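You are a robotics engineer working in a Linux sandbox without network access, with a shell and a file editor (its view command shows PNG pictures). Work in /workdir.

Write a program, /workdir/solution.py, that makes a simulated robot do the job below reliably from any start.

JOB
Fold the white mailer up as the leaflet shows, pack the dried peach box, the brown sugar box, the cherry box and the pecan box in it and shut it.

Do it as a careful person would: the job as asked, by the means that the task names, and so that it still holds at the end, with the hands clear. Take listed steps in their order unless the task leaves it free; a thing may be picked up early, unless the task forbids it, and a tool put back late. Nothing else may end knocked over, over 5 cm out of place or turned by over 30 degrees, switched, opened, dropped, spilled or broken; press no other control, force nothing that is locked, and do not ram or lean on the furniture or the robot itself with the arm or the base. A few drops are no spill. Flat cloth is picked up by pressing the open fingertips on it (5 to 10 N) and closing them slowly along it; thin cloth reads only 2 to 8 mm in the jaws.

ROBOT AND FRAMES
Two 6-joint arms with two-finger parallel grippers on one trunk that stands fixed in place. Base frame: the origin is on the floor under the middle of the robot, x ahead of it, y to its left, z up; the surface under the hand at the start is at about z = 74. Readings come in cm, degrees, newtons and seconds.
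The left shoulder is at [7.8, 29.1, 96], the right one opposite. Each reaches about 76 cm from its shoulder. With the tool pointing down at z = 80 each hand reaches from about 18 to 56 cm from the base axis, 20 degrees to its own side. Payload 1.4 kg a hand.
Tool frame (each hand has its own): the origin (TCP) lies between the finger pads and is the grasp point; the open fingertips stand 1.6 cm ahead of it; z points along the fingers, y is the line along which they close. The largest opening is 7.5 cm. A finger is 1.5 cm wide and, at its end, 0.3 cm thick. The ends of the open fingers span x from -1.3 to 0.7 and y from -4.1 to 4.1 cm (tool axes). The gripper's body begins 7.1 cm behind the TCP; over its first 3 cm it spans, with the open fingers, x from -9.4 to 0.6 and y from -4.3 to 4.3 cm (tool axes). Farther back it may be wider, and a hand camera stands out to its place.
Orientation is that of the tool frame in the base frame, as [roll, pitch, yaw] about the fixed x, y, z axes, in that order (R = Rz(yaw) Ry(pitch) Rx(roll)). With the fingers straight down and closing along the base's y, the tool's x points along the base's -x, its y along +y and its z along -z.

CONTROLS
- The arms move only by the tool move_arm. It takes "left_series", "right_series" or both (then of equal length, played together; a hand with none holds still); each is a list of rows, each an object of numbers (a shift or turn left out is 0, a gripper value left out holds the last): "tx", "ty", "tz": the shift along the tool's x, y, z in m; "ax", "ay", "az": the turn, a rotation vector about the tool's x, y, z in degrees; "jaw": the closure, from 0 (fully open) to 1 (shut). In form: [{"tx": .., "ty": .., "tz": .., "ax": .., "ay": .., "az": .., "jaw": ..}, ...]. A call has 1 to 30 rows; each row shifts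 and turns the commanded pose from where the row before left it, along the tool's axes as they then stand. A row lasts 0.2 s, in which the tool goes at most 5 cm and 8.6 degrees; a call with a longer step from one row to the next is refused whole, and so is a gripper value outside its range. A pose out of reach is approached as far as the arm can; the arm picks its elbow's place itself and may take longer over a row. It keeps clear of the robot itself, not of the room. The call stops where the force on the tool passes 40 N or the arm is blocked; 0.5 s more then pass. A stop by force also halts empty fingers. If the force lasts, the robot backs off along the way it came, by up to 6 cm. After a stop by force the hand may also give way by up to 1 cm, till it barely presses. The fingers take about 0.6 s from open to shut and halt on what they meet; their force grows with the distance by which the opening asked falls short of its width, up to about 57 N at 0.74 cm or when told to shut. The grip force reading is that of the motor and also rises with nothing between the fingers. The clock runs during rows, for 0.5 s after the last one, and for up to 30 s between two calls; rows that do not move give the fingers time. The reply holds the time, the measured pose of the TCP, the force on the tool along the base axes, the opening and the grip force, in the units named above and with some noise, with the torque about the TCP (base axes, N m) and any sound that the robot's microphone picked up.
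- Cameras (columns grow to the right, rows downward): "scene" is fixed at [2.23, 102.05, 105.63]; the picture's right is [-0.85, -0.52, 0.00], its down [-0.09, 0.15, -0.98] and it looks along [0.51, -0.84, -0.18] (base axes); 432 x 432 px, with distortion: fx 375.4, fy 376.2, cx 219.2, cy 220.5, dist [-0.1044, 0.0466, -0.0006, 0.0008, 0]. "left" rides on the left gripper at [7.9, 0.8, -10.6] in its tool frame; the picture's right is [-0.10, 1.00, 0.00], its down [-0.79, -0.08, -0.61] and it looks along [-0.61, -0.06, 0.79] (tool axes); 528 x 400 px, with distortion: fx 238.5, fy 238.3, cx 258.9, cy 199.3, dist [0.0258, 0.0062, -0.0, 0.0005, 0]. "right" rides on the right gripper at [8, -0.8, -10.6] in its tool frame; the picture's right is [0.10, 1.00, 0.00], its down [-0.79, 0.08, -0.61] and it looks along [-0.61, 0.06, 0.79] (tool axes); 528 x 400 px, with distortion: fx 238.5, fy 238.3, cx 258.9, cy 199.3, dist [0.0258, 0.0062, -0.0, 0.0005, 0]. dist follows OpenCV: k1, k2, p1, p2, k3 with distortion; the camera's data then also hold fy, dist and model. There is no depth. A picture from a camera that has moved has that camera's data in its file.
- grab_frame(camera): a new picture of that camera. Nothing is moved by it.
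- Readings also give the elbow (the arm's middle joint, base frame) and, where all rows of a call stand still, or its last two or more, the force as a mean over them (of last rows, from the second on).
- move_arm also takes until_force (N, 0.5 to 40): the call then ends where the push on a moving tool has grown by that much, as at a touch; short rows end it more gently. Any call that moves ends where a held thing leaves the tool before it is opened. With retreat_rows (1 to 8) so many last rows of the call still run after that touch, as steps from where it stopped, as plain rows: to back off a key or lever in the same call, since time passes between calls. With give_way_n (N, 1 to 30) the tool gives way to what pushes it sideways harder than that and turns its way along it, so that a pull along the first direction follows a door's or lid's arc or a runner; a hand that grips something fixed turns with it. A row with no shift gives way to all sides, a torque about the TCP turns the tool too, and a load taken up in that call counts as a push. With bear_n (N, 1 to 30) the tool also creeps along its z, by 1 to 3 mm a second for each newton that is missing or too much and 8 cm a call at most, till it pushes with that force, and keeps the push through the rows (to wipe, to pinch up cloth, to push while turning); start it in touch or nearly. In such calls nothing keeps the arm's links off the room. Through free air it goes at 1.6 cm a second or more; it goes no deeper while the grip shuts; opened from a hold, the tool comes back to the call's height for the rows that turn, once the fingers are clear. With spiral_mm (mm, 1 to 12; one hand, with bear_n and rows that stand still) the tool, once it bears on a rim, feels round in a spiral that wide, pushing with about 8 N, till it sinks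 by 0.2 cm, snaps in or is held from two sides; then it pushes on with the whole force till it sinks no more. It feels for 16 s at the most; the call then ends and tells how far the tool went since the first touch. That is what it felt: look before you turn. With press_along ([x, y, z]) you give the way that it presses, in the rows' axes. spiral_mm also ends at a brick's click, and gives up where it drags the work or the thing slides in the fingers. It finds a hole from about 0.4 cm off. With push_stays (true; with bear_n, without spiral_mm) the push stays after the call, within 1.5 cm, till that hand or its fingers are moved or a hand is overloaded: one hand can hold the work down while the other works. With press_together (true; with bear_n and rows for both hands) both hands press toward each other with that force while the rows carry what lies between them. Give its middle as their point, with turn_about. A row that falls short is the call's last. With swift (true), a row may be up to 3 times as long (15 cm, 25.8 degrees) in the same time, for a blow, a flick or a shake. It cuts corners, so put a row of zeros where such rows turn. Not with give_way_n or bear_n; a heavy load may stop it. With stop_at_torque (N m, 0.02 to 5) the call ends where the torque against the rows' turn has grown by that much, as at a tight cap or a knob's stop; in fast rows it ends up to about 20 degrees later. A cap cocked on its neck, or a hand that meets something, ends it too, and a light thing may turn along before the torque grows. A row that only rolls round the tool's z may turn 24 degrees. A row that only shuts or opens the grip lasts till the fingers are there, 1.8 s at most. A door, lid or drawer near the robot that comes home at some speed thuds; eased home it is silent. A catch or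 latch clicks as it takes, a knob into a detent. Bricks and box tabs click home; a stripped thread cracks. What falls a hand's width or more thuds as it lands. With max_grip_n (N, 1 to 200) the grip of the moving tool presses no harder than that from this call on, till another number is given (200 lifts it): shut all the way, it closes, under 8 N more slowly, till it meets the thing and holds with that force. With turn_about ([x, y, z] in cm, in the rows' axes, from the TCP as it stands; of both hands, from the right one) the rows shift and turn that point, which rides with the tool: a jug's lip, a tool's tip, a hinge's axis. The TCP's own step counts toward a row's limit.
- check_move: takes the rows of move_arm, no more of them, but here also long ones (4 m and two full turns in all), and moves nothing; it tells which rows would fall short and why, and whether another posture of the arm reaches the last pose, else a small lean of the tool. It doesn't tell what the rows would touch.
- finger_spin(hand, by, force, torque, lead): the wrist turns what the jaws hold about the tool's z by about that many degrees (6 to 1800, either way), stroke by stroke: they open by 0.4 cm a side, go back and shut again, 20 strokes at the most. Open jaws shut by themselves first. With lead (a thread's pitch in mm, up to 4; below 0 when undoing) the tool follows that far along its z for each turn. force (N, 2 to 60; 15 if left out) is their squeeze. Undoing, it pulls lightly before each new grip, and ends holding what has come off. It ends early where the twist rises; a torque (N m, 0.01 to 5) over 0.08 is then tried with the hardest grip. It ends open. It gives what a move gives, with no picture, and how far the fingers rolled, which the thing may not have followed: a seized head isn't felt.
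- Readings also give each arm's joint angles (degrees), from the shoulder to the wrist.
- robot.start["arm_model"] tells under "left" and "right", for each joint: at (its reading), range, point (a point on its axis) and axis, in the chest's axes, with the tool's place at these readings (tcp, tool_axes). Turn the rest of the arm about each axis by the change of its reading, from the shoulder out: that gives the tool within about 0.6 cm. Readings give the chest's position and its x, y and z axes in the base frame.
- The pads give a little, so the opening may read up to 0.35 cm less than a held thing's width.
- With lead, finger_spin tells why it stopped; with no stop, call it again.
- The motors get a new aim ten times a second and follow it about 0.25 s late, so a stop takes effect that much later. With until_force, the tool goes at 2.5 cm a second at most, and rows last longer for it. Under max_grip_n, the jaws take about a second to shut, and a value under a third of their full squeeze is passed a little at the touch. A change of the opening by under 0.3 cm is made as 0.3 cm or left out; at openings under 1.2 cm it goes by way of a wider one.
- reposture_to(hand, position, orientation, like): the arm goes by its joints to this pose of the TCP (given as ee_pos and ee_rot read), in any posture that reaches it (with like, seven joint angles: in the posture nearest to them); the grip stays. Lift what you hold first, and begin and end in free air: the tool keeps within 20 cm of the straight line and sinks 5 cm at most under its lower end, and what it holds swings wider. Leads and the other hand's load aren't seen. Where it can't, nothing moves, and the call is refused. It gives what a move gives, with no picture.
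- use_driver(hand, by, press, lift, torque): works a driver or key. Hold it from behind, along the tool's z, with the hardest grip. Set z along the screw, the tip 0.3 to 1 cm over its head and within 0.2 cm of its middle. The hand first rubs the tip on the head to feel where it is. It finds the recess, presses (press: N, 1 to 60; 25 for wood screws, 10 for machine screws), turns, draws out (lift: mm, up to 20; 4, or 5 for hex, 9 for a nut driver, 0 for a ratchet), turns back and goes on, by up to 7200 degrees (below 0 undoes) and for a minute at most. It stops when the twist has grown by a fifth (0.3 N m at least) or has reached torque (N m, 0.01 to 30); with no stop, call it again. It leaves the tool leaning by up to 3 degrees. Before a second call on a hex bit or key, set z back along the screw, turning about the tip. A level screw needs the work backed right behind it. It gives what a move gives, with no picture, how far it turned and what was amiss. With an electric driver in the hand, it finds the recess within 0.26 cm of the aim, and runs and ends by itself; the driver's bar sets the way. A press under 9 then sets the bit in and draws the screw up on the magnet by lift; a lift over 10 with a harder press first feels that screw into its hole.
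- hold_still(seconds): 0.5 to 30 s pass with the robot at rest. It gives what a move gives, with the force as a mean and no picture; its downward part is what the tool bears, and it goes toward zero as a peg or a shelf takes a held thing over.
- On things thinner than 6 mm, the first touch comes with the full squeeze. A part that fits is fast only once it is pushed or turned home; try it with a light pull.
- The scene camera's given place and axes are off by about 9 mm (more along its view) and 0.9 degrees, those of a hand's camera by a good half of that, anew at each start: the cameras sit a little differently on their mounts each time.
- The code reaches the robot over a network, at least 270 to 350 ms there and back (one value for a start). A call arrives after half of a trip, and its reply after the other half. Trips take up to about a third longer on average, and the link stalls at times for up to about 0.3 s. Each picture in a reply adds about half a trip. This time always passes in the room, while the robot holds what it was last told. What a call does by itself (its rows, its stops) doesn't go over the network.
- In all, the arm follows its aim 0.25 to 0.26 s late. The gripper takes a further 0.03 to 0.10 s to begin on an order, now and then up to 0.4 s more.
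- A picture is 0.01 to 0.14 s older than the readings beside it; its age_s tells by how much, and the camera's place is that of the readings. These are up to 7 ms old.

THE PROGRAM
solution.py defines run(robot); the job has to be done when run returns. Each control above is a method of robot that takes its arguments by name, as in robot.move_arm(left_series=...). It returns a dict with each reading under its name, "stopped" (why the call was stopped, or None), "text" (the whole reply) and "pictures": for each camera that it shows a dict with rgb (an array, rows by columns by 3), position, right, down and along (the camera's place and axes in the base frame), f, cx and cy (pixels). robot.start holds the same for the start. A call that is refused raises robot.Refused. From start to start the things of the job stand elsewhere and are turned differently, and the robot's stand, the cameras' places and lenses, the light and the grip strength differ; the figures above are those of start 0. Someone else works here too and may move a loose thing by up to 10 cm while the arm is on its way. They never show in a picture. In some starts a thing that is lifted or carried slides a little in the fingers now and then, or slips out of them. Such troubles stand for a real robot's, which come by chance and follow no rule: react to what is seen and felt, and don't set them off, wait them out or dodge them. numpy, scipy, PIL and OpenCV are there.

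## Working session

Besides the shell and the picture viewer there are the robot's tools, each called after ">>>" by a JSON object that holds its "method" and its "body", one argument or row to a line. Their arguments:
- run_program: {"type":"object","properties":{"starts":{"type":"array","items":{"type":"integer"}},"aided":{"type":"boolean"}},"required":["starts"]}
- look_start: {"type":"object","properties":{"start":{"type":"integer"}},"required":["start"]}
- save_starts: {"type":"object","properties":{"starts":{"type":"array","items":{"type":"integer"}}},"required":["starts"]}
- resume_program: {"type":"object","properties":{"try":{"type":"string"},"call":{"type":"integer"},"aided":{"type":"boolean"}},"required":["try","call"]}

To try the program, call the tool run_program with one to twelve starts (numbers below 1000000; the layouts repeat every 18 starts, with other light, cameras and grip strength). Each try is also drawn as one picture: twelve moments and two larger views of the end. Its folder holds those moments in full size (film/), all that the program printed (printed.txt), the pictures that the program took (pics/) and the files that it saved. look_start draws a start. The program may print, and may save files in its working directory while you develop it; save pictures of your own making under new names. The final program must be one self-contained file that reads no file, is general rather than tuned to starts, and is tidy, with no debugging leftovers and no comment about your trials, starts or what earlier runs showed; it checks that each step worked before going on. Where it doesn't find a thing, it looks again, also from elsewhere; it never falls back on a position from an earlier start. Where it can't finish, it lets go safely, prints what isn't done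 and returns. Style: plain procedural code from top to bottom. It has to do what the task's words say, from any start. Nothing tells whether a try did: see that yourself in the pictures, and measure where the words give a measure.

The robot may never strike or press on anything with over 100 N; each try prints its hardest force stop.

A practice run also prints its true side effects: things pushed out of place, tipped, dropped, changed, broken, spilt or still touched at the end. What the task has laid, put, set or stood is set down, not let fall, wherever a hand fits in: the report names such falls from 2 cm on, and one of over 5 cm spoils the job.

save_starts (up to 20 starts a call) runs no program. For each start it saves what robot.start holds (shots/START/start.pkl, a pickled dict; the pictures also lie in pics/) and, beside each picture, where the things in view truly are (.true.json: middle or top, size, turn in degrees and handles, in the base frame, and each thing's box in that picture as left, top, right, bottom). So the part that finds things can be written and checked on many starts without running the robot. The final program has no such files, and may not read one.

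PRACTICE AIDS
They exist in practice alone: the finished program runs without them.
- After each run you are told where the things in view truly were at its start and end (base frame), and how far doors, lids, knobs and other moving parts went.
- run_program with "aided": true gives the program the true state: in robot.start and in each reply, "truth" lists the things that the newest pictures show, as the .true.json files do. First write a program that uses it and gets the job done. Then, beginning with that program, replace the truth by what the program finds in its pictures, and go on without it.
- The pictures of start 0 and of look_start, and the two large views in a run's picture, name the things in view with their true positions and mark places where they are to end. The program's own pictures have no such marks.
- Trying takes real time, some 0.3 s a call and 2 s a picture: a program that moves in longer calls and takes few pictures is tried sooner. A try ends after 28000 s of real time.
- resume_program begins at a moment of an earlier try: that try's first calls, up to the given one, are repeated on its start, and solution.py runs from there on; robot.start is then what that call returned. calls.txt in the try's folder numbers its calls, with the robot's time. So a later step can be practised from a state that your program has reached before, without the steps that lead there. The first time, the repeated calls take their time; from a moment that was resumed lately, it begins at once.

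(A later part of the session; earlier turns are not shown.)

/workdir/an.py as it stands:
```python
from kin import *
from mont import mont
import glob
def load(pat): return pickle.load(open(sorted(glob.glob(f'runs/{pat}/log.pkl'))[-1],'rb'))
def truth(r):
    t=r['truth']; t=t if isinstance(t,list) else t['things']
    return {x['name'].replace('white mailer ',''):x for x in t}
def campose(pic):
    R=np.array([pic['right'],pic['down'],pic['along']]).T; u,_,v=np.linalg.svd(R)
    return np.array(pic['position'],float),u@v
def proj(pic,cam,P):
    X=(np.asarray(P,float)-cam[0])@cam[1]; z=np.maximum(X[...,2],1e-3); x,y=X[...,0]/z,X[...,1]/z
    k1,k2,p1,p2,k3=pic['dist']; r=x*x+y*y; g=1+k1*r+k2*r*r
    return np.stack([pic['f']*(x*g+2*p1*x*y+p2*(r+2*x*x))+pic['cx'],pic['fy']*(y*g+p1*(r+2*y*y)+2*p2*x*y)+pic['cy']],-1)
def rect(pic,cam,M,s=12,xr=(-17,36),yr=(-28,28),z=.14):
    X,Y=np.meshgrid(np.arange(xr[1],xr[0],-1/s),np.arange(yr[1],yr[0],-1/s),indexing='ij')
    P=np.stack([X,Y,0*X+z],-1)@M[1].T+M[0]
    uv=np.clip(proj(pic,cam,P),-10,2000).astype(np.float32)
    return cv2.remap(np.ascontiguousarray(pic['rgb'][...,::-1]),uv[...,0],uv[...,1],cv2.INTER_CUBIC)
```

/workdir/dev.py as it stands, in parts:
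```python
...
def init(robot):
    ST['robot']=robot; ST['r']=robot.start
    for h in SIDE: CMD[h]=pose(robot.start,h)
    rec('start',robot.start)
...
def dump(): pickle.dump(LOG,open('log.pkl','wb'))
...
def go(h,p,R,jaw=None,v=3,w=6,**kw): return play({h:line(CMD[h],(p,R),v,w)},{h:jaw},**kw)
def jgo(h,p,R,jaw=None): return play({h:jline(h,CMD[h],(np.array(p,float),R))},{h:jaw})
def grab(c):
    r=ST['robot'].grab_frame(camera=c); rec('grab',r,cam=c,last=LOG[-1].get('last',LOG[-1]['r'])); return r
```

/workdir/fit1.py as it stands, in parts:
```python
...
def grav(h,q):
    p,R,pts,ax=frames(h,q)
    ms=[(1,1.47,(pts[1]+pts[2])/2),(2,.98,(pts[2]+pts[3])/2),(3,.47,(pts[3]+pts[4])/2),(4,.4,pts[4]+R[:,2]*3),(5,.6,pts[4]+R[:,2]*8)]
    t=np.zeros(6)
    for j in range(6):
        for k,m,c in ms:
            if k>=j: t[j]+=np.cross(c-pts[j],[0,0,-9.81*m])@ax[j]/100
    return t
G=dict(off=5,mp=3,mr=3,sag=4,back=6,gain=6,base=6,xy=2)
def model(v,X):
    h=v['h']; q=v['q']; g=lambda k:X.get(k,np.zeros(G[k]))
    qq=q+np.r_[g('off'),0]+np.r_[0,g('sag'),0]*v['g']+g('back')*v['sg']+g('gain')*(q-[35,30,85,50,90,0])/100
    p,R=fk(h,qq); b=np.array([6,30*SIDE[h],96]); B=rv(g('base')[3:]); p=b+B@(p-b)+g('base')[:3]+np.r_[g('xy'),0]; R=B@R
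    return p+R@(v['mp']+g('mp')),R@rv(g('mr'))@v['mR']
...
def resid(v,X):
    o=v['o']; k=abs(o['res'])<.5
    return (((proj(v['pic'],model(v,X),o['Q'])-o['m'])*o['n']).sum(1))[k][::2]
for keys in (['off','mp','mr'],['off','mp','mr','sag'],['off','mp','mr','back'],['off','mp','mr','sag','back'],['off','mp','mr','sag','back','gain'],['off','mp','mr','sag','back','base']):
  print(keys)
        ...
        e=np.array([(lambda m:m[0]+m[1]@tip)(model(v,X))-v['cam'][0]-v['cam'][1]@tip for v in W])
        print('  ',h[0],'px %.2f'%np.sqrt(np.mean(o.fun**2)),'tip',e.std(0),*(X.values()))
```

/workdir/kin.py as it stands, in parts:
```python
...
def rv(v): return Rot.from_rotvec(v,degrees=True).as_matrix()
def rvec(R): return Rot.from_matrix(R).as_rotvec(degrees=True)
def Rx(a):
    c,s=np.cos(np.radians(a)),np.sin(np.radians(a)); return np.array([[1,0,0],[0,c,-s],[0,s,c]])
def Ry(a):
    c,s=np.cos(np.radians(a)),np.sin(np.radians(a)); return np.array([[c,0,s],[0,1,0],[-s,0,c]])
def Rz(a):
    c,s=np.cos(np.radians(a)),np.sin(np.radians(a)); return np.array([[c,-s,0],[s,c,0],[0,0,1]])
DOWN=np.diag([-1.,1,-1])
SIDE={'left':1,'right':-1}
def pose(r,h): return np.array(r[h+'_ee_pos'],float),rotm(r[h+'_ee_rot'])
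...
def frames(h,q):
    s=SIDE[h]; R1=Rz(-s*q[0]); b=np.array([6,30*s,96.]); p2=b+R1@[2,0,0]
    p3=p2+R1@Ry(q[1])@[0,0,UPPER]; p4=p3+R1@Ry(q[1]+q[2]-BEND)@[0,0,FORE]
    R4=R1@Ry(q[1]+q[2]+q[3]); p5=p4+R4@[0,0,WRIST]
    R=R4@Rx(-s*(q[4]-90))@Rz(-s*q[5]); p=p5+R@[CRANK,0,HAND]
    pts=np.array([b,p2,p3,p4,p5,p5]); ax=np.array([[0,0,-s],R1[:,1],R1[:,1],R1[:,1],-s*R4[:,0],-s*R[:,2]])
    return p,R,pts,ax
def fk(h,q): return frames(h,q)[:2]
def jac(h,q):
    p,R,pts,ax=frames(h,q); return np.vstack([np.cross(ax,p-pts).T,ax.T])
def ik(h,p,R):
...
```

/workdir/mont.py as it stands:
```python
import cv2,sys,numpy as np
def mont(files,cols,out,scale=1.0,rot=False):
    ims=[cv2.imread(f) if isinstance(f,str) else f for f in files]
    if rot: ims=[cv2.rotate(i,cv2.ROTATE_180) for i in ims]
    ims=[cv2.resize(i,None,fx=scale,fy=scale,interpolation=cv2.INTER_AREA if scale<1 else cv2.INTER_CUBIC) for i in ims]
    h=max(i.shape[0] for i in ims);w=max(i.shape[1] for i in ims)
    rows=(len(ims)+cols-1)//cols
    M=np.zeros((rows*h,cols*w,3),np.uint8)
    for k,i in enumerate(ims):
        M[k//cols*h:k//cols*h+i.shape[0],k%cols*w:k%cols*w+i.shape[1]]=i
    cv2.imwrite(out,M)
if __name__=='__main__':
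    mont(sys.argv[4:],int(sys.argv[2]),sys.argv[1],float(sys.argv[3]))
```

```bash
cd /workdir; python3 - <<'E'
s=open('fit1.py').read()
s=s.replace("xy=2)","xy=2,len=4,bp=3,br=2,tilt=4,ecc=10)")
s=s.replace("p,R=fk(h,qq);","qq=qq+np.r_[g('ecc')[:5]*np.sin(np.radians(q[:5]))+g('ecc')[5:]*np.cos(np.radians(q[:5])),0]; p,R,pts,ax=frames(h,qq); d=np.diff(pts[:5],axis=0); d/=np.linalg.norm(d,axis=1)[:,None]; p=p+g('len')@d\n    for j,a,t in ((3,d[2],0),(2,d[1],1),(3,np.cross(d[2],ax[1]),2),(2,np.cross(d[1],ax[1]),3)):\n        if 'tilt' in X: T=rv(a*g('tilt')[t]); p=pts[j]+T@(p-pts[j]); R=T@R\n    B=rv(np.r_[g('br'),0]); p=B@(p-pts[0])+pts[0]+g('bp'); R=B@R;")
a=s.index("for keys in ("); b=s.index("\n",a)
s=s[:a]+"K=['off','mp','mr','sag','back']\nfor keys in (K+['len'],K+['bp'],K+['br'],K+['tilt'],K+['ecc','xy'],K+['base','len'],K+['base','len','tilt'],K+['base','gain']):"+s[b:]
s=s.replace("*(X.values())","*list(X.values())[5:]")
open('fit2.py','w').write(s)
E
python3 fit2.py
```

```text
['off', 'mp', 'mr', 'sag', 'back', 'len']
   l px 0.83 tip [0.07 0.12 0.09] [ 0.87 -0.37 -0.03 -0.42]
   r px 1.20 tip [0.19 0.17 0.17] [-1.45  0.73  0.4  -2.05]
   l px 0.64 tip [0.08 0.08 0.09] [ 0.9  -0.25  0.15 -0.12]
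   r px 0.50 tip [0.1  0.11 0.06] [0.1  0.05 0.22 0.05]
['off', 'mp', 'mr', 'sag', 'back', 'bp']
   l px 0.74 tip [0.05 0.09 0.09] [ 0.78 -0.07 -0.74]
   r px 0.71 tip [0.09 0.12 0.08] [ 1.42  0.73 -0.79]
   l px 0.45 tip [0.05 0.06 0.07] [ 0.79  0.18 -0.72]
   r px 0.41 tip [0.08 0.12 0.06] [ 0.42  0.29 -0.57]
['off', 'mp', 'mr', 'sag', 'back', 'br']
   l px 0.60 tip [0.07 0.1  0.07] [-0.36 -1.69]
   r px 0.79 tip [0.1  0.2  0.07] [ 1.12 -2.58]
   l px 0.64 tip [0.1  0.12 0.05] [-0.67 -1.08]
   r px 0.36 tip [0.08 0.09 0.04] [ 0.36 -1.08]
['off', 'mp', 'mr', 'sag', 'back', 'tilt']
   l px 0.86 tip [0.09 0.13 0.11] [ 0.3  -0.24  0.02 -0.01]
   r px 1.42 tip [0.14 0.18 0.15] [-0.02  0.87  0.11  0.12]
   l px 0.61 tip [0.07 0.1  0.07] [ 0.17  0.14 -0.21 -0.24]
   r px 0.50 tip [0.09 0.11 0.08] [-0.11  0.22 -0.22 -0.11]
['off', 'mp', 'mr', 'sag', 'back', 'ecc', 'xy']
   l px 0.57 tip [0.07 0.13 0.08] [ 0.47  1.89 -1.93  3.69  0.62  0.16  0.93  0.3   1.95  5.94] [0.95 0.01]
   r px 0.53 tip [0.11 0.07 0.07] [-0.7   0.28  0.56  2.06  0.72 -1.22 -1.34 -0.44 -0.3   2.71] [1.09 0.8 ]
   l px 0.38 tip [0.06 0.08 0.08] [ 0.18 -2.83 -0.47  1.78 -0.28  0.04  0.45 -0.1   0.83 -2.51] [0.61 0.38]
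   r px 0.37 tip [0.09 0.12 0.08] [ 0.16 -1.5   1.15 -1.4   0.04  0.09 -2.59 -0.12 -2.09  0.07] [0.47 0.39]
['off', 'mp', 'mr', 'sag', 'back', 'base', 'len']
   l px 0.47 tip [0.06 0.06 0.05] [ 0.19  0.2  -0.15 -0.46 -1.71 -0.12] [ 1.1  -0.37 -0.1  -0.09]
   r px 0.46 tip [0.07 0.1  0.05] [ 1.05  0.7  -0.47  0.   -0.9  -0.37] [-0.67  0.39  0.15  0.34]
   l px 0.41 tip [0.04 0.08 0.05] [ 0.54  0.46 -0.51 -0.43 -0.73 -0.16] [ 0.89 -0.09 -0.06  0.37]
   r px 0.30 tip [0.06 0.09 0.04] [ 0.3   0.36  0.03 -0.23 -0.42 -0.35] [-0.17  0.21  0.09  1.03]
['off', 'mp', 'mr', 'sag', 'back', 'base', 'len', 'tilt']
   l px 0.42 tip [0.05 0.07 0.05] [ 0.15  0.19 -0.23 -0.51 -1.84  0.1 ] [ 0.83 -0.29 -0.02 -0.21] [ 0.14 -0.49 -0.07 -0.08]
   r px 0.45 tip [0.07 0.11 0.06] [ 1.16  0.69 -0.48 -0.05 -0.83 -0.32] [-0.75  0.36  0.12  0.35] [ 0.09  0.   -0.01 -0.1 ]
   l px 0.36 tip [0.04 0.08 0.05] [ 0.49  0.47 -0.76 -0.21 -0.7  -0.05] [ 1.    0.04 -0.09  0.34] [ 0.01 -0.21  0.01 -0.24]
   r px 0.28 tip [0.06 0.08 0.04] [ 0.4   0.35 -0.04 -0.22 -0.42 -0.28] [-0.27  0.13  0.08  0.93] [-0.11 -0.08  0.01 -0.16]
['off', 'mp', 'mr', 'sag', 'back', 'base', 'gain']
   l px 0.43 tip [0.05 0.08 0.06] [ 0.69 -0.12 -0.8  -0.04 -0.92 -0.11] [ 0.49 -2.62 -1.31 -1.61  5.98 -0.12]
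   r px 0.46 tip [0.08 0.1  0.04] [ 1.07  0.68 -0.67  0.14 -1.07 -0.38] [ 0.29  2.12  0.86  0.5   0.13 -0.08]
   l px 0.38 tip [0.05 0.04 0.04] [ 0.77  0.17 -0.79 -0.31 -0.73 -0.12] [ 0.38 -2.99 -0.44 -0.14  4.32 -0.12]
   r px 0.30 tip [0.07 0.09 0.04] [ 0.18  0.3  -0.13 -0.12 -0.59 -0.37] [ 0.01 -0.4   0.57  1.44  3.38  0.01]
```

```bash
cd /workdir; cat > e3.py <<'E'
def run(robot):
    init(robot)
    jgo('right',[38,-14,90],DOWN,1)
    # left camera looks along -y
    R=Rz(-90)@Ry(-62)@DOWN
    jgo('left',[38,25,98],Rz(-45)@Ry(-30)@DOWN,1)
    jgo('left',[38,1.5,97.5],R,1)
    for yaw,jaw in ((0,1),(0,0),(90,0),(90,1),(45,1),(-60,1),(-60,0)):
        Rr=Rz(yaw)@DOWN
        jgo('right',np.array([38,-5,79])+Rr@[4.4,0,0],Rr,jaw); go('right',*CMD['right']); grab('left')
    jgo('left',[38,25,98],Rz(-45)@Ry(-30)@DOWN,1)
    jgo('left',[38,8,86],Rz(-90)@Ry(-50)@DOWN,0)
    for yaw,jaw in ((0,1),(90,1),(90,.7),(45,.7)):
        Rr=Rz(yaw)@DOWN
        jgo('right',np.array([38,3,84]),Rx(30)@Rr,jaw); go('right',*CMD['right']); grab('left')
    jgo('right',[38,-25,90],DOWN,1)
    jgo('left',[30,40,88],Rz(-100)@Ry(-40)@DOWN,0); grab('left')
    jgo('left',[30,20,84],Rz(-120)@Ry(-30)@DOWN,0); grab('left')
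    dump()
E
cat kin.py dev.py e3.py > solution.py
cat > dry.py <<'E'
import pickle,sys,runpy
class R:
    class Refused(Exception): pass
    def __init__(s):
        import glob
        s.start=pickle.load(open('runs/003_start2/log.pkl','rb'))[0]['r']
    def __getattr__(s,n): return lambda **k:dict(s.start)
g=runpy.run_path('solution.py'); g['run'].__globals__['dump']=lambda:0; g['run'](R()); print('dry ok')
E
python3 dry.py
```

```text
Traceback (most recent call last):
  File "/workdir/dry.py", line 8, in <module>
    g=runpy.run_path('solution.py'); g['run'].__globals__['dump']=lambda:0; g['run'](R()); print('dry ok')
                                                                            ~~~~~~~~^^^^^
  File "solution.py", line 100, in run
    jgo('left',[30,40,88],Rz(-100)@Ry(-40)@DOWN,0); grab('left')
    ~~~^^^^^^^^^^^^^^^^^^^^^^^^^^^^^^^^^^^^^^^^^^^
  File "solution.py", line 81, in jgo
    def jgo(h,p,R,jaw=None): return play({h:jline(h,CMD[h],(np.array(p,float),R))},{h:jaw})
                                    ~~~~^^^^^^^^^^^^^^^^^^^^^^^^^^^^^^^^^^^^^^^^^^^^^^^^^^^
  File "solution.py", line 72, in play
    if margin(ik(h,*x))<0: dump(); raise Exception(f'reach {h} {x[0]} {ik(h,*x)}')
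                                   ^^^^^^^^^^^^^^^^^^^^^^^^^^^^^^^^^^^^^^^^^^^^^^^
Exception: reach left [34.7  35.35 86.14] [ -21.58   20.47  110.45   67.16   58.35 -122.85]
```

```bash
cd /workdir; sed -i 's/\[38,1.5,97.5\],R,1/[38,7,94],R,1/; s/Rz(-90)@Ry(-62)/Rz(-90)@Ry(-55)/; s/\[30,40,88\],Rz(-100)@Ry(-40)/[25,28,86],Rz(-110)@Ry(-45)/; s/\[38,8,86\]/[38,13,92]/' e3.py; cat kin.py dev.py e3.py > solution.py; python3 dry.py
```

```text
Traceback (most recent call last):
  File "/workdir/dry.py", line 8, in <module>
    g=runpy.run_path('solution.py'); g['run'].__globals__['dump']=lambda:0; g['run'](R()); print('dry ok')
                                                                            ~~~~~~~~^^^^^
  File "solution.py", line 100, in run
    jgo('left',[25,28,86],Rz(-110)@Ry(-45)@DOWN,0); grab('left')
    ~~~^^^^^^^^^^^^^^^^^^^^^^^^^^^^^^^^^^^^^^^^^^^
  File "solution.py", line 81, in jgo
    def jgo(h,p,R,jaw=None): return play({h:jline(h,CMD[h],(np.array(p,float),R))},{h:jaw})
                                    ~~~~^^^^^^^^^^^^^^^^^^^^^^^^^^^^^^^^^^^^^^^^^^^^^^^^^^^
  File "solution.py", line 72, in play
    if margin(ik(h,*x))<0: dump(); raise Exception(f'reach {h} {x[0]} {ik(h,*x)}')
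                                   ^^^^^^^^^^^^^^^^^^^^^^^^^^^^^^^^^^^^^^^^^^^^^^^
Exception: reach left [29.22 26.09 86.4 ] [  -8.58    9.57  126.18   63.29   51.58 -119.27]
```

>>> {"method": "run_program", "body": {
  "starts": [2]
}}

```text
start 2: the program crashed; ended at 55 s after 39 calls; force stops 0; side effects: none; picture: runs/004_start2/film.png
truly, at the start (base frame, cm): white mailer middle [39.0, 1.5, 74.1], turned -98.0 degrees; dried peach box middle [56.1, 38.4, 75.2], turned -106.0 degrees; white mailer inside top [39.4, 1.5, 74.3], turned -98.0 degrees; brown sugar box middle [49.1, -33.2, 75.2], turned 78.0 degrees; cherry box middle [35.1, 34.0, 75.0], turned 117.0 degrees; pecan box middle [29.1, -28.4, 75.0], turned 1.0 degrees; white mailer left front ear middle [31.1, 15.0, 74.1], turned to -0.0 degrees (shut 90.0, open 0.0); white mailer right front ear middle [27.8, -9.3, 74.1], turned to -0.0 degrees (shut 90.0, open 0.0); white mailer left outer wall middle [40.9, 14.9, 74.1], turned to 0.0 degrees (shut 90.0, open 0.0); white mailer left wall top middle [41.4, 18.8, 74.1], turned to 0.0 degrees (shut 90.0, open 0.0); white mailer front wall middle [29.4, 2.8, 74.1], turned to 0.0 degrees (shut 90.0, open 0.0); white mailer left inner wall middle [41.9, 22.7, 74.1], turned to 0.0 degrees (shut 90.0, open 0.0); white mailer right outer wall middle [37.2, -11.9, 74.1], turned to -0.0 degrees (shut 90.0, open 0.0); white mailer right wall top middle [36.7, -15.8, 74.1], turned to 0.0 degrees (shut 90.0, open 0.0); white mailer right inner wall middle [36.2, -19.7, 74.1], turned to 0.0 degrees (shut 90.0, open 0.0); white mailer left back ear middle [50.3, 12.4, 74.1], turned to 0.0 degrees (shut 90.0, open 0.0)
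truly, at the end (base frame, cm): white mailer middle [39.0, 1.5, 74.1], turned -98.0 degrees; dried peach box middle [56.1, 38.4, 75.2], turned -106.0 degrees; white mailer inside top [39.4, 1.5, 74.3], turned -98.0 degrees; brown sugar box middle [49.1, -33.2, 75.2], turned 78.0 degrees; cherry box middle [35.1, 34.0, 75.0], turned 117.0 degrees; pecan box middle [29.1, -28.4, 75.0], turned 1.0 degrees; white mailer right inner wall middle [36.2, -19.7, 74.1], turned to 0.0 degrees (shut 90.0, open 0.0); white mailer right wall top middle [36.7, -15.8, 74.1], turned to 0.0 degrees (shut 90.0, open 0.0); white mailer left outer wall middle [40.9, 14.9, 74.1], turned to 0.0 degrees (shut 90.0, open 0.0); white mailer left wall top middle [41.4, 18.8, 74.1], turned to 0.0 degrees (shut 90.0, open 0.0); white mailer left front ear middle [31.1, 15.0, 74.1], turned to -0.0 degrees (shut 90.0, open 0.0); white mailer right outer wall middle [37.2, -11.9, 74.1], turned to -0.0 degrees (shut 90.0, open 0.0); white mailer left inner wall middle [41.9, 22.7, 74.1], turned to 0.0 degrees (shut 90.0, open 0.0); white mailer right back ear middle [47.0, -11.9, 74.1], turned to 0.0 degrees (shut 90.0, open 0.0); white mailer left back ear middle [50.3, 12.4, 74.1], turned to 0.0 degrees (shut 90.0, open 0.0); white mailer front wall middle [29.4, 2.8, 74.1], turned to 0.0 degrees (shut 90.0, open 0.0)
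truly, parts that move: white mailer left front ear turns from 90 (shut) to 0 (open) degrees: -0 at the start, -0 to -0 on the way, -0 at the end; white mailer right front ear turns from 90 (shut) to 0 (open) degrees: -0 at the start, -0 to -0 on the way, -0 at the end; white mailer left outer wall turns from 90 (shut) to 0 (open) degrees: 0 at the start, 0 to 0 on the way, 0 at the end; white mailer left wall top turns from 90 (shut) to 0 (open) degrees: 0 at the start, 0 to 0 on the way, 0 at the end; white mailer front wall turns from 90 (shut) to 0 (open) degrees: 0 at the start, 0 to 0 on the way, 0 at the end; white mailer left inner wall turns from 90 (shut) to 0 (open) degrees: 0 at the start, 0 to 0 on the way, 0 at the end; white mailer right outer wall turns from 90 (shut) to 0 (open) degrees: -0 at the start, -0 to -0 on the way, -0 at the end; white mailer right wall top turns from 90 (shut) to 0 (open) degrees: 0 at the start, 0 to 0 on the way, 0 at the end
Traceback (most recent call last):
  File "solution.py", line 100, in run
    jgo('left',[25,28,86],Rz(-110)@Ry(-45)@DOWN,0); grab('left')
    ~~~^^^^^^^^^^^^^^^^^^^^^^^^^^^^^^^^^^^^^^^^^^^
  File "solution.py", line 81, in jgo
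    def jgo(h,p,R,jaw=None): return play({h:jline(h,CMD[h],(np.array(p,float),R))},{h:jaw})
                                    ~~~~^^^^^^^^^^^^^^^^^^^^^^^^^^^^^^^^^^^^^^^^^^^^^^^^^^^
  File "solution.py", line 72, in play
    if margin(ik(h,*x))<0: dump(); raise Exception(f'reach {h} {x[0]} {ik(h,*x)}')
                                   ^^^^^^^^^^^^^^^^^^^^^^^^^^^^^^^^^^^^^^^^^^^^^^^
Exception: reach left [29.22 26.09 86.4 ] [  -8.58    9.57  126.18   63.29   51.58 -119.27]
```

```bash
cd /workdir; python3 -c "
from mont import *
import glob
f=sorted(glob.glob('runs/004_start2/pics/*t.png'))[2:]
f=[(255*(cv2.imread(x)/255)**.6).astype(np.uint8) for x in f]
mont(f,3,'v/a.png',0.9,True)"
```

```text
(no output)
```

View /workdir/v/a.png

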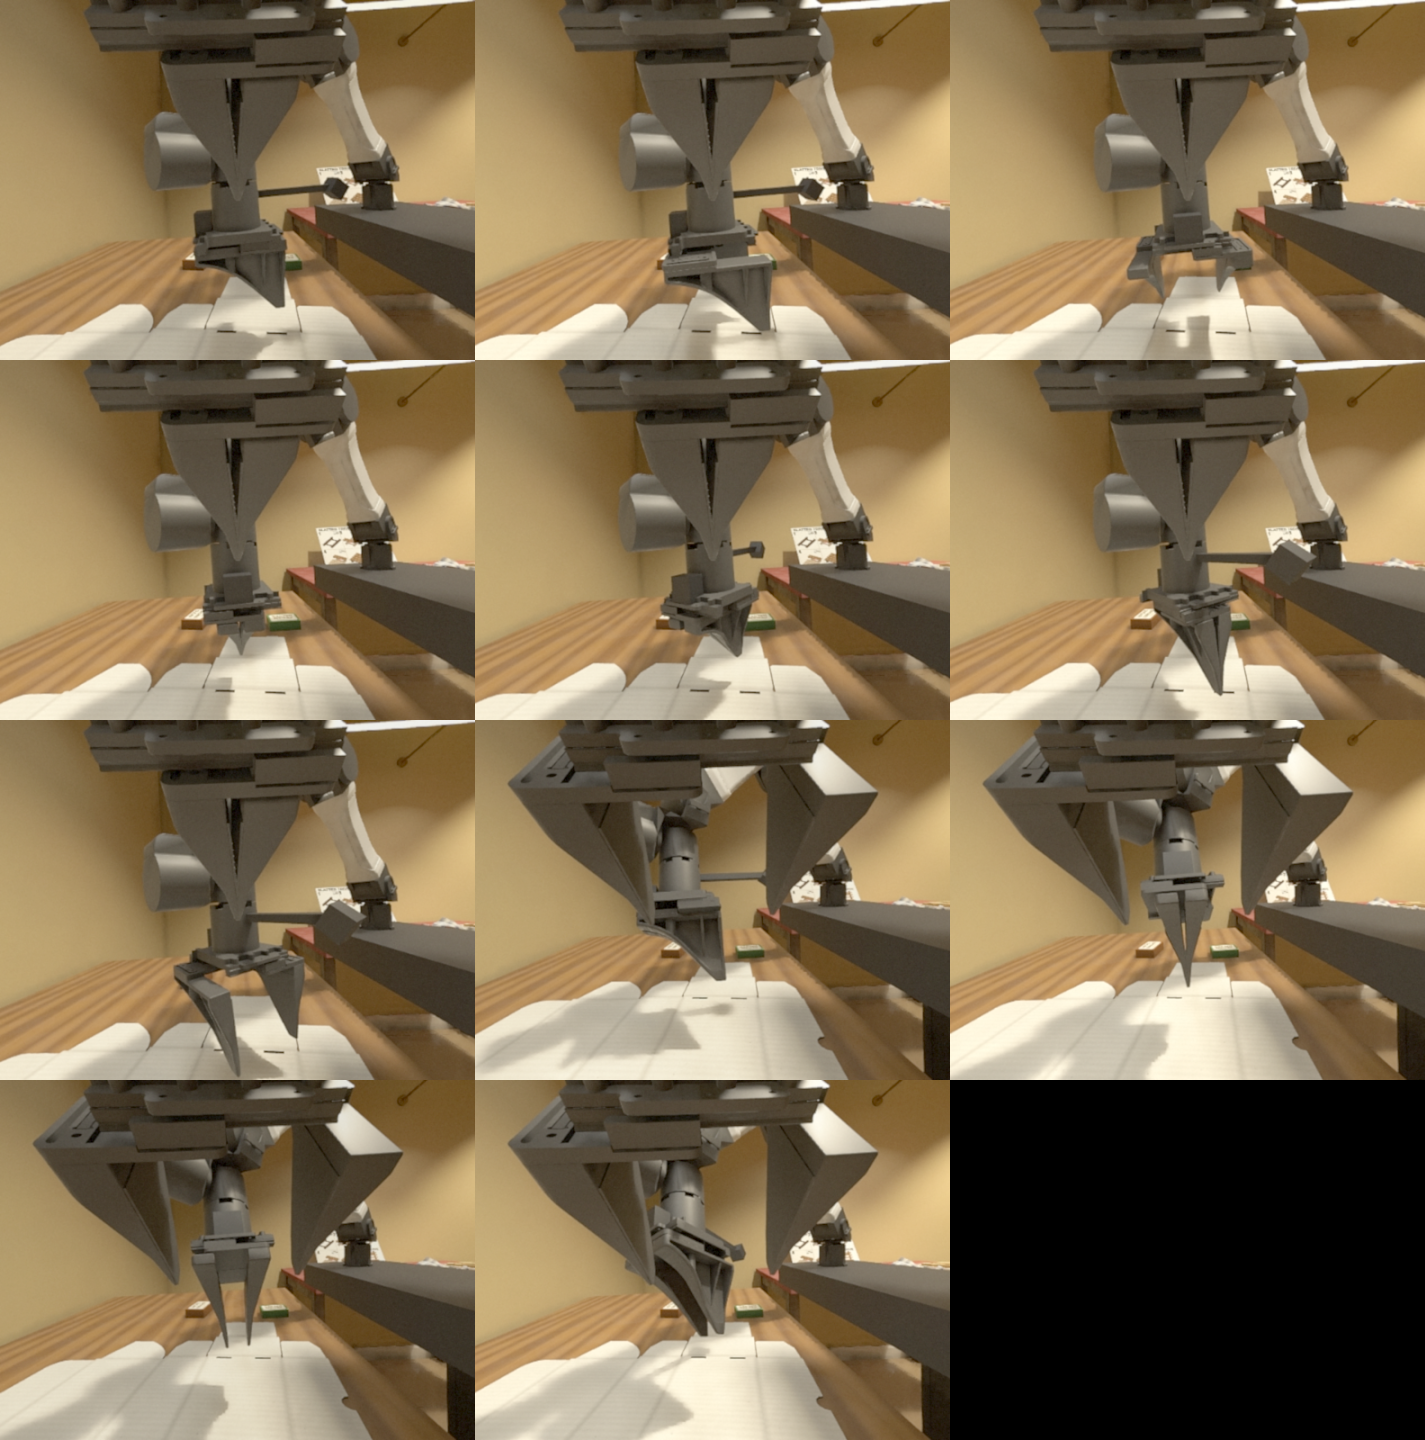

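```bash
cd /workdir; python3 - <<'E'
s=open('fit1.py').read()
a=s.index("for keys in (")
open('cal0.py','w').write(s[:a]+'''
CAL={}
keys=['off','mp','mr','sag','back','base']
for run in ('003_start2','003_start11'):
    for h in SIDE:
        W=[v for v in V if v['run']==run and v['h']==h]
        un=lambda x:dict(zip(keys,np.split(x,np.cumsum([G[k] for k in keys]))))
        o=least_squares(lambda x:np.r_[np.concatenate([resid(v,un(x)) for v in W]),x*.5],np.zeros(sum(G[k] for k in keys)))
        CAL[run,h]=un(o.x),W[0]['mp'],W[0]['mR']
def truecam(run,h,r,cmd):
    X,mp,mR=CAL[run,h]; q=ik(h,*pose(r,h))
    return model(dict(h=h,q=q,mp=mp,mR=mR,g=grav(h,q),sg=np.sign(ik(h,*cmd[h])-q)),X)
L=load('004_start2'); g=[i for i,e in enumerate(L) if e['kind']=='grab']
ims=[]
for k,plane,off in ((0,'xz',.5),(7,'xz',.5),(8,'yz',0),(9,'yz',0)):
    i=g[k]; pic=L[i]['r']['pictures']['left']; r=L[i-1]['r']
    cam=truecam('003_start2','left',r,L[i]['cmd']); c2=truecam('003_start2','right',r,L[i]['cmd'])
    _,mp,mR=CAL['003_start2','right']; R=c2[1]@mR.T; p=c2[0]-R@mp
    s=22; Z,A=np.meshgrid(np.arange(-26,4,1/s),np.arange(-16,11,1/s) if plane=='xz' else np.arange(-13.5,13.5,1/s),indexing='ij')
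    P=np.stack([A,0*A+off,Z] if plane=='xz' else [0*A+off,A,Z],-1)@R.T+p
    uv=proj(pic,cam,P).astype(np.float32)
    im=cv2.remap((255*(pic['rgb'][...,::-1]/255)**.6).astype(np.uint8),uv[...,0],uv[...,1],cv2.INTER_CUBIC)
    for z in range(-26,4,2):
        cv2.putText(im,str(z),(0,int((z+26)*s)+4),0,.4,(0,0,255))
        for a in range(-14,14,2):
            cv2.circle(im,(int((a-A[0,0])*s),int((z+26)*s)),1,(255,0,0),-1)
            if z==2: cv2.putText(im,str(a),(int((a-A[0,0])*s)-6,int((z+27.5)*s)),0,.4,(0,0,255))
    ims.append(im); print(r['right_width'])
mont(ims,2,'v/a.png')
''')
E
python3 cal0.py
```

```text
0.0
0.0
0.0
2.2
```

View /workdir/v/a.png

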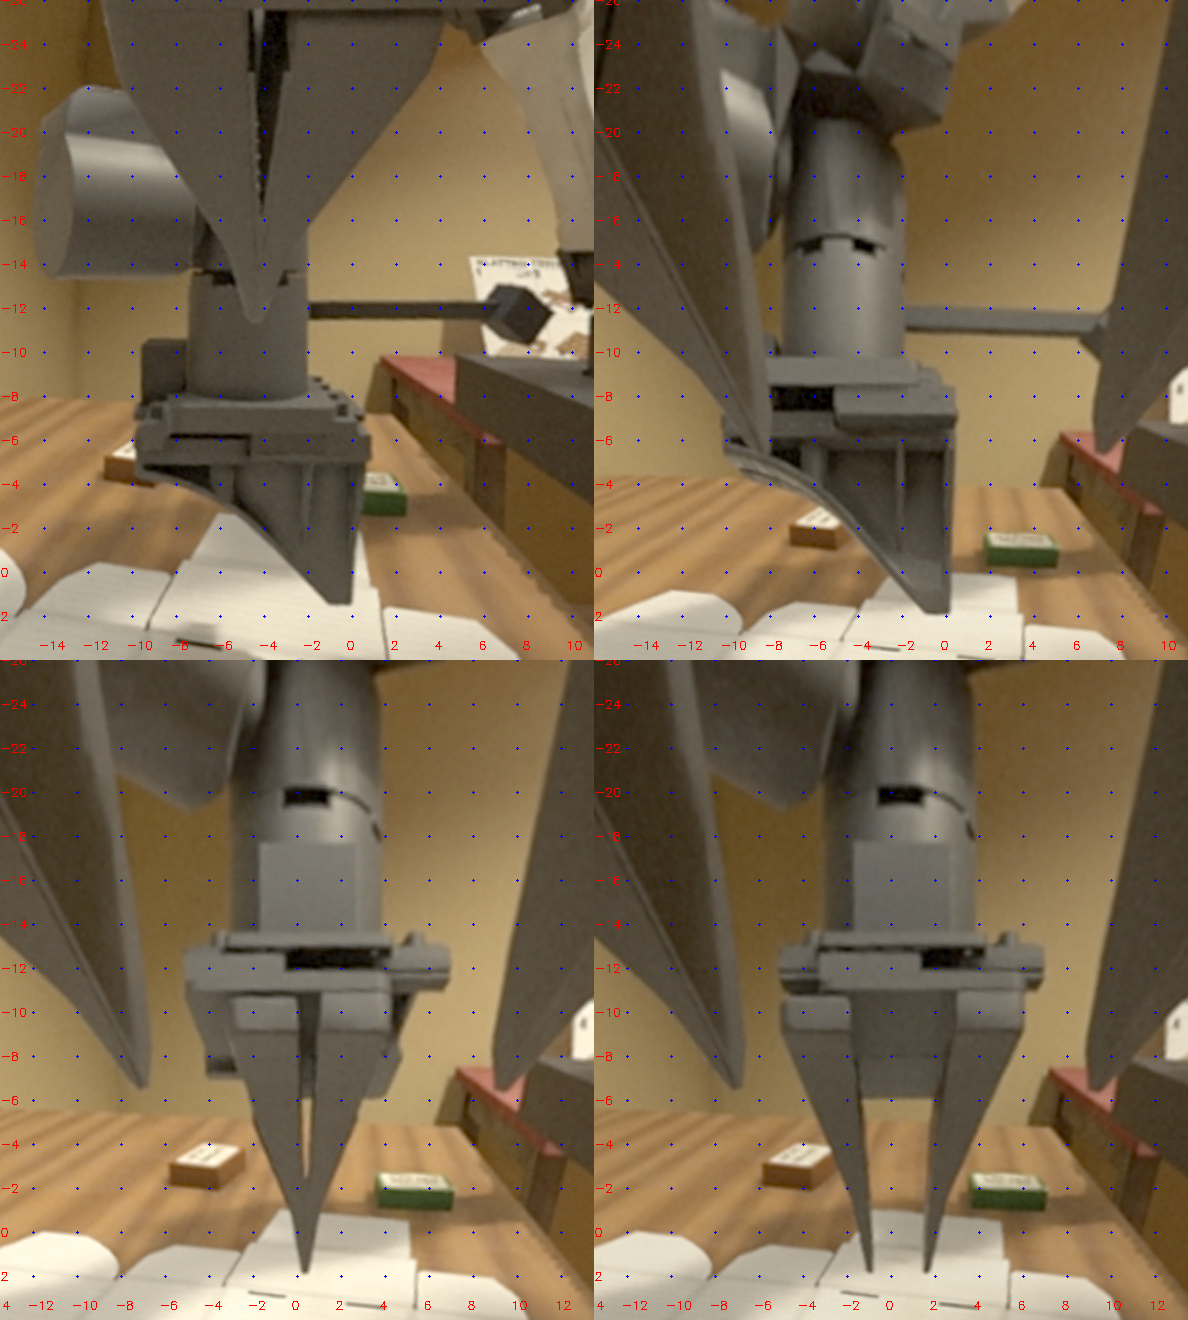

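```bash
cd /workdir; python3 - <<'E'
from an import *
ims=[]
def crop(pic,r,h,ys):
    p,R=pose(r,h); cam=campose(pic)
    for y in ys:
        u=proj(pic,cam,p+R@[.55,y,1.6]); x0,y0=int(u[0])-30,int(u[1])-25
        a=cv2.resize(pic['rgb'][y0:y0+60,x0:x0+60,::-1],None,fx=4,fy=4,interpolation=cv2.INTER_CUBIC)
        cv2.circle(a,(int((u[0]-x0+.5)*4),int((u[1]-y0+.5)*4)),2,(0,0,255),-1); ims.append(a)
for run in ('003_start2','003_start11'):
    L=load(run)
    for h,i in (('left',8),('right',60)):
        crop(L[0]['r']['pictures'][h],L[0]['r'],h,(-3.75,3.75))
        while L[i]['kind']!='grab': i+=1
        crop(L[i]['r']['pictures'][h],L[i-1]['r'],h,(0,))
mont(ims,6,'v/a.png')
E
```

```text
(no output)
```

View /workdir/v/a.png

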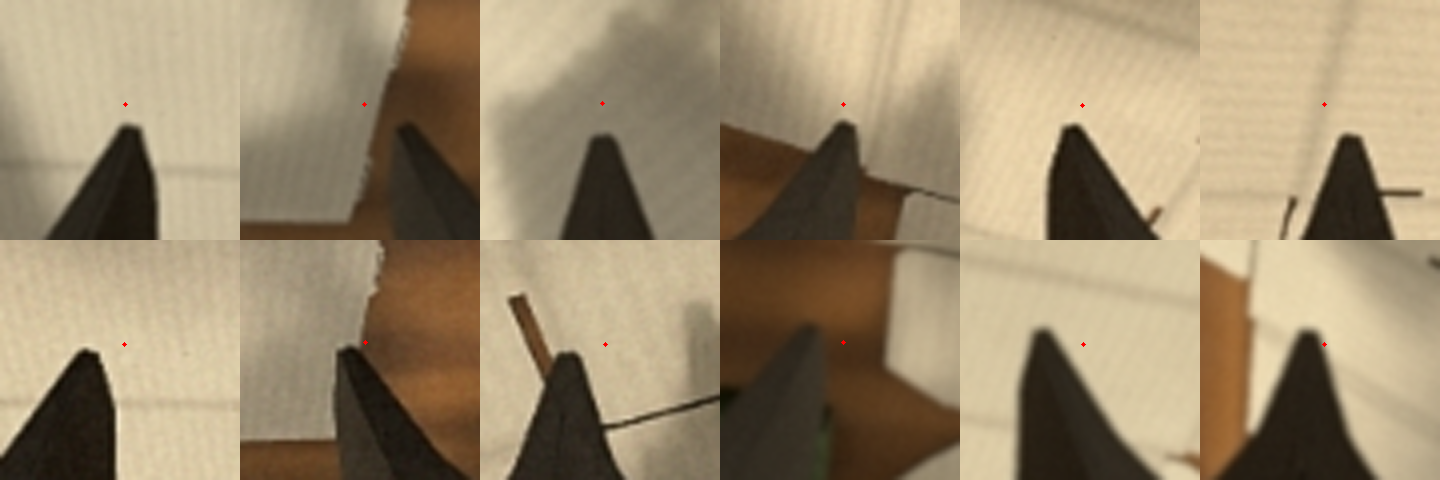

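```bash
cd /workdir; python3 - <<'E'
from an import *
for run in ('003_start2','003_start11'):
  L=load(run)
  for h in SIDE:
    T=[];D=[]
    for i,e in enumerate(L):
        if e['kind']=='grab' and e['cam']==h:
            r=L[i-1]['r']; q=ik(h,*pose(r,h)); J=jac(h,q); J[:3]/=100
            T.append(J.T@np.r_[r[h+'_wrist_force'],r[h+'_wrist_torque']]); D.append(np.radians(q-ik(h,*e['cmd'][h])))
    T=np.array(T);D=np.array(D)
    print(h,np.array([np.polyfit(D[:,j],T[:,j],1)[0] for j in range(6)]),np.array([np.corrcoef(D[:,j],T[:,j])[0,1] for j in range(6)]),np.degrees(np.array([np.polyfit(T[:,j],D[:,j],1)[1] for j in range(6)])),abs(T).mean(0), L[0]['r'][h+'_ee_rot'])
print(np.c_[np.degrees(D),T])
print(L[4]['r']['text'],L[4]['r']['taken'])
E
```

```text
left [  5.39 -21.8  108.43 -37.76   1.99  -0.12] [ 0.05 -0.61  0.91 -0.68  0.31 -0.02] [ 0.01  0.3  -0.09 -0.01  0.31  0.24] [0.77 0.65 2.03 1.39 0.18 0.22] [-179.1, 0.0, 179.8]
right [118.75 -32.7   98.09 -30.12   3.51   6.98] [ 0.52 -0.72  0.89 -0.49  0.35  0.7 ] [ 0.13  0.24 -0.32  0.46 -0.06 -0.21] [0.82 0.99 2.4  1.69 0.21 0.31] [179.2, -0.1, -179.4]
left [ 33.85 -13.17  99.19 -36.18   3.4   -2.68] [ 0.19 -0.38  0.89 -0.69  0.52 -0.45] [-0.17  0.44  0.09  0.31  0.25  0.26] [0.66 0.84 2.05 1.36 0.18 0.2 ] [-179.3, -0.1, 179.3]
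right [ 23.47 -15.23  95.43 -45.07  -0.04   2.42] [ 0.32 -0.42  0.91 -0.64 -0.01  0.36] [ 0.04  0.28 -0.01  0.01  0.31  0.05] [0.35 0.72 1.74 1.29 0.13 0.22] [179.3, 0.1, -179.5]
[[-0.28 -1.45  1.57  0.25  0.78  1.94  0.23  0.99  2.19  1.46  0.02  0.3 ]
 [-0.01 -0.81 -0.58  0.73 -1.63 -0.73  0.07 -0.28 -0.03  0.18  0.05 -0.09]
 [ 0.34  1.57 -1.17 -0.26  1.97 -2.02 -0.45 -0.46 -2.2  -1.69  0.16 -0.02]
 [-0.38  1.12 -0.91  1.67  0.52  1.43 -0.19 -0.42 -1.96 -1.31  0.04  0.16]
 [ 0.54 -1.23  0.92 -1.54 -0.98  2.89  0.23  1.23  2.98  2.88 -0.36  0.54]
 [-0.28  1.5  -0.7   0.78 -0.5  -2.96 -0.7  -0.51 -2.38 -2.08  0.11  0.29]
 [ 0.28 -1.32 -0.69  0.89  2.51  3.19 -0.38 -1.1  -0.72  0.07 -0.15  0.18]
 [-0.49  1.59 -1.09 -0.27 -0.99  1.57 -0.24 -0.36 -2.33 -1.94  0.13 -0.27]
 [ 0.27  1.59 -0.82  1.11  0.61 -1.77 -0.03 -0.35 -2.17 -1.62  0.06  0.23]
 [ 0.34  1.6  -0.72  0.25  2.84  1.2  -0.34 -0.33 -1.56 -0.95  0.07  0.32]
 [ 0.33 -0.98  0.89 -1.69 -0.98 -1.51  0.85  0.94  2.6   1.68  0.02 -0.43]
 [-0.31 -1.33 -0.68  1.07 -1.64  2.24 -0.33 -0.61 -0.08  0.23  0.21  0.03]
 [ 0.25  0.88 -1.17  1.64  1.21 -2.16  0.79 -0.45 -1.12 -0.5  -0.09 -0.17]
 [ 0.18 -1.81  2.38 -2.78  2.88  1.97 -0.32  1.95  3.22  2.19  0.18  0.39]
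 [-0.42  1.37  0.84 -0.77 -0.82 -3.11 -0.19  1.27  0.56 -0.29  0.33 -0.07]
 [ 0.07  1.27 -0.64  0.78 -0.93  2.72  0.23 -0.22 -1.8  -1.54 -0.13 -0.06]]
taken 
```

```bash
cd /workdir; cat > model.py <<'E'
# arm error model
PRIOR=np.r_[0,0,0,1.0,0,0, .05,.05,.5,.6, [-.08]*6, 0,0,0, 0,0,0, 0,0,0, 0,0,0]
SIGMA=np.r_[.6,.6,.6,1.5,1.5,2.5, .06,.12,.3,.3, [.05]*6, .6,.4,.6, .4,.7,.1, .4,.4,.5, .4,.4,.4]
def grav(h,q):
    p,R,pts,ax=frames(h,q)
    c=np.array([pts[0],(pts[1]+pts[2])/2,(pts[2]+pts[3])/2,(pts[3]+pts[4])/2,pts[4]+R[:,2]*3,pts[4]+R[:,2]*8]); m=np.array([0,1.47,.98,.47,.4,.6])
    d=np.cumsum((m[:,None]*c)[::-1],0)[::-1]-np.cumsum(m[::-1])[::-1,None]*pts
    return .0981*(d[:,0]*ax[:,1]-d[:,1]*ax[:,0])
def true_pose(h,q,sg,X,g=None):
    g=grav(h,q) if g is None else g
    p,R=fk(h,q+X[:6]+np.r_[0,X[6:10],0]*g+X[10:16]*sg)
    b=np.array([6,30*SIDE[h],96]); B=rv(X[19:22])
    return b+B@(p-b)+X[16:19],B@R
def true_cam(tool,mount,X): return tool[0]+tool[1]@(mount[0]+X[22:25]),tool[1]@rv(X[25:28])@mount[1]
E
cat > cal1.py <<'E'
from fit0 import *
exec(open('model.py').read())
V=pickle.load(open('V.pkl','rb'))
def tip(im,u):
    x0,y0=int(u[0])-24,int(u[1])-20; a=cv2.resize(im[y0:y0+48,x0:x0+48].astype(np.float32),None,fx=4,fy=4,interpolation=cv2.INTER_CUBIC)
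    lo=np.percentile(a[-30:],15); hi=np.median(a[:60]); n,lab,st,_=cv2.connectedComponentsWithStats((a<(lo+hi)/2).astype(np.uint8))
    m=lab==1+st[1:,4].argmax(); ys,xs=np.nonzero(m); top=np.nonzero(m.sum(1)>=10)[0][0]; x=xs[ys<top+8].mean()
    return np.array([x0+(x+.5)/4-.5,y0+top/4-.5])
CAL={}
for run in ('003_start2','003_start11'):
  L=load(run)
  for h in SIDE:
    W=[v for v in V if v['run']==run and v['h']==h]
    for v in W:
        p,R=pose(v['r'],h); c,C=campose(v['pic']); v['q']=ik(h,p,R); mount=R.T@(c-p),R.T@C; v['g']=grav(h,v['q']); v['sg']=np.sign(ik(h,*v['cmd'][h])-v['q'])
    pic=W[0]['pic']; T=np.array([[.5,0,1.6]])
    u=np.array([tip(np.percentile([v['pic']['rgb'][...,0] for v in W],70,axis=0),proj(pic,mount,T[0]))])
    if (run,h) in (('003_start2','right'),('003_start11','left')):
        T=np.r_[T,[[.5,-3.85,1.6],[.5,3.85,1.6]]]; u=np.r_[u,[tip(L[0]['r']['pictures'][h]['rgb'][...,0],proj(pic,mount,t)) for t in T[1:]]]
    def res(X):
        o=[(X-PRIOR)/SIGMA,((proj(pic,true_cam((np.zeros(3),np.eye(3)),mount,X),T)-u)*[2,w]).ravel()]
        for v in W:
            b=v['o']; k=abs(b['res'])<.5
            o.append(((proj(pic,true_cam(true_pose(h,v['q'],v['sg'],X,v['g']),mount,X),b['Q'][k])-b['m'][k])*b['n'][k]).sum(1)*.4)
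        return np.concatenate(o)
    for w in (0,2):
        o=least_squares(res,PRIOR); CAL[run,h]=o.x,mount
        print(h,w,o.cost,(proj(pic,true_cam((np.zeros(3),np.eye(3)),mount,o.x),T)-u).ravel())
    print(o.x)
    print('lag',np.median([abs(ik(h,*v['cmd'][h])-v['q']) for v in W],0))
pickle.dump(CAL,open('CAL.pkl','wb'))
E
python3 cal1.py
```

```text
left 0 987.1934964449753 [0.15 4.41]
left 2 998.4301502616374 [0.09 1.29]
[-0.39 -1.28 -0.66  1.09  1.1  -0.11  0.06  0.3   0.72  0.35 -0.03 -0.2  -0.19  0.22  0.61  0.55 -0.06 -0.4   0.21  0.34 -0.35  0.01 -0.42 -0.09  0.96 -1.04 -0.12  0.01]
lag [0.39 1.22 1.   1.4  1.88 2.06]
right 0 1992.6969163961735 [-0.31 -2.2   4.43 -2.28 -2.81 -2.86]
right 2 1999.8119591270656 [-0.2  -0.21  4.08 -0.4  -2.31 -0.75]
[ 0.33  0.84  0.73  2.24 -0.46 -3.11  0.04 -0.    0.16  1.61 -0.11 -0.02  0.29  0.67  0.36  0.74  1.36 -0.25 -0.79  1.24 -1.8   0.01  0.63  0.37 -0.76  0.59 -0.14  1.25]
lag [0.19 1.3  1.02 1.38 1.62 1.68]
left 0 1330.0390351240605 [ 1.74  5.87 -1.77  4.67 -1.84 11.66]
left 2 1435.3607186800305 [ 1.06 -0.04 -0.55 -0.27 -4.16  4.72]
[-0.1   1.92 -1.87 -0.98 -0.77  0.16 -0.1   0.64  0.03 -0.7   0.02 -0.24 -0.25  0.29  0.33  0.65 -0.11  0.48  0.54 -0.41 -1.41  0.   -0.45 -0.24  0.24  1.22  1.26 -0.29]
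lag [0.28 1.28 1.14 1.48 1.59 1.65]
right 0 1192.4715409654998 [2.11 2.21]
right 2 1195.3524702777793 [2.11 0.66]
[-1.04 -1.33  1.54  1.16 -1.1  -1.04  0.07 -0.4   1.5  -0.49 -0.35 -0.05 -0.18  0.18  0.36  0.77  0.    0.22 -0.27 -0.15  0.56 -0.03  0.56  0.85 -0.82 -0.28 -0.84  1.64]
lag [0.3  1.35 0.87 0.84 0.99 1.99]
```

```bash
cd /workdir; python3 - <<'E'
s=open('cal1.py').read()
s=s.replace("p,R=pose(v['r'],h); c,C=campose(v['pic']); v['q']=ik(h,p,R); mount=R.T@(c-p),R.T@C;","p,R=pose(L[0]['r'],h); c,C=campose(L[0]['r']['pictures'][h]); mount=R.T@(c-p),R.T@C; c,C=campose(v['pic']); R=C@mount[1].T; v['q']=ik(h,c-R@mount[0],R);")
open('cal1.py','w').write(s)
E
python3 cal1.py; python3 - <<'E'
from an import *
for h in SIDE:
    A=[]
    for s in range(18):
        r=pickle.load(open(f'shots/{s}/start.pkl','rb')); pic=r['pictures'][h]
        p,R=pose(r,h); c,C=campose(pic); A.append(np.r_[R.T@(c-p),rvec(R.T@C),pic['f'],pic['cx'],pic['cy'],pic['dist'][0]])
    print(np.mean(A,0).round(3).tolist(),np.std(A,0))
E
```

```text
left 0 69.30942972243226 [-0.34 -0.45]
left 2 69.44455365967973 [-0.33 -0.15]
[ 0.18 -0.31  0.34  1.26  0.61  1.13  0.07  0.01  0.61  0.78 -0.11 -0.05  0.01 -0.07 -0.07 -0.12  0.55 -0.05 -0.44 -0.04 -1.03 -0.    0.12 -0.34  0.52 -0.08 -0.45 -0.25]
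lag [0.27 1.07 0.91 0.84 0.93 0.88]
right 0 113.26646462720106 [-1.45  2.74  4.    3.48 -1.69  1.31]
right 2 122.91438421624466 [-1.34  0.67  4.56  1.01 -2.11 -0.38]
[-0.71  0.23  0.74  1.48 -0.56 -4.78  0.04  0.07  0.89  1.39 -0.12 -0.08 -0.03 -0.03 -0.05 -0.09  0.83  0.44  0.07  0.24 -1.1  -0.02  0.5   0.21 -0.63  0.32  0.71  0.34]
lag [0.17 1.26 0.89 0.88 0.96 0.76]
left 0 126.61110281978196 [ 1.96  6.72  1.37  5.4  -4.31 10.61]
left 2 215.57811932955002 [ 1.49  0.65  2.71 -0.06 -6.47  3.9 ]
[ 0.2  -0.62 -0.14  0.82 -0.27  0.4   0.07  0.06  0.53  0.83 -0.03 -0.1  -0.   -0.06 -0.06 -0.12  0.56  0.28 -0.49 -0.19 -0.53 -0.01  0.    0.18 -0.05 -0.42  0.23 -0.44]
lag [0.13 1.25 0.8  0.82 0.86 0.8 ]
right 0 37.171720374381394 [0.12 0.56]
right 2 37.3582670220264 [0.12 0.17]
[-0.67  0.15  0.14  0.48 -0.95 -1.06  0.03  0.01  0.64  0.74 -0.17 -0.03 -0.05 -0.05 -0.08 -0.1   0.1   0.12 -0.21 -0.02 -0.71 -0.02  0.43  0.55 -0.83  0.03 -0.73 -0.04]
lag [0.25 1.28 0.73 0.66 0.8  0.79]
[7.955, 0.766, -10.576, -28.446, -31.375, 91.76, 238.5, 258.9, 199.3, 0.026] [0.05 0.05 0.02 0.07 0.06 0.06 0.   0.   0.   0.  ]
[7.959, -0.78, -10.649, -30.568, -27.738, 81.105, 238.5, 258.9, 199.3, 0.026] [0.04 0.02 0.02 0.07 0.04 0.04 0.   0.   0.   0.  ]
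```

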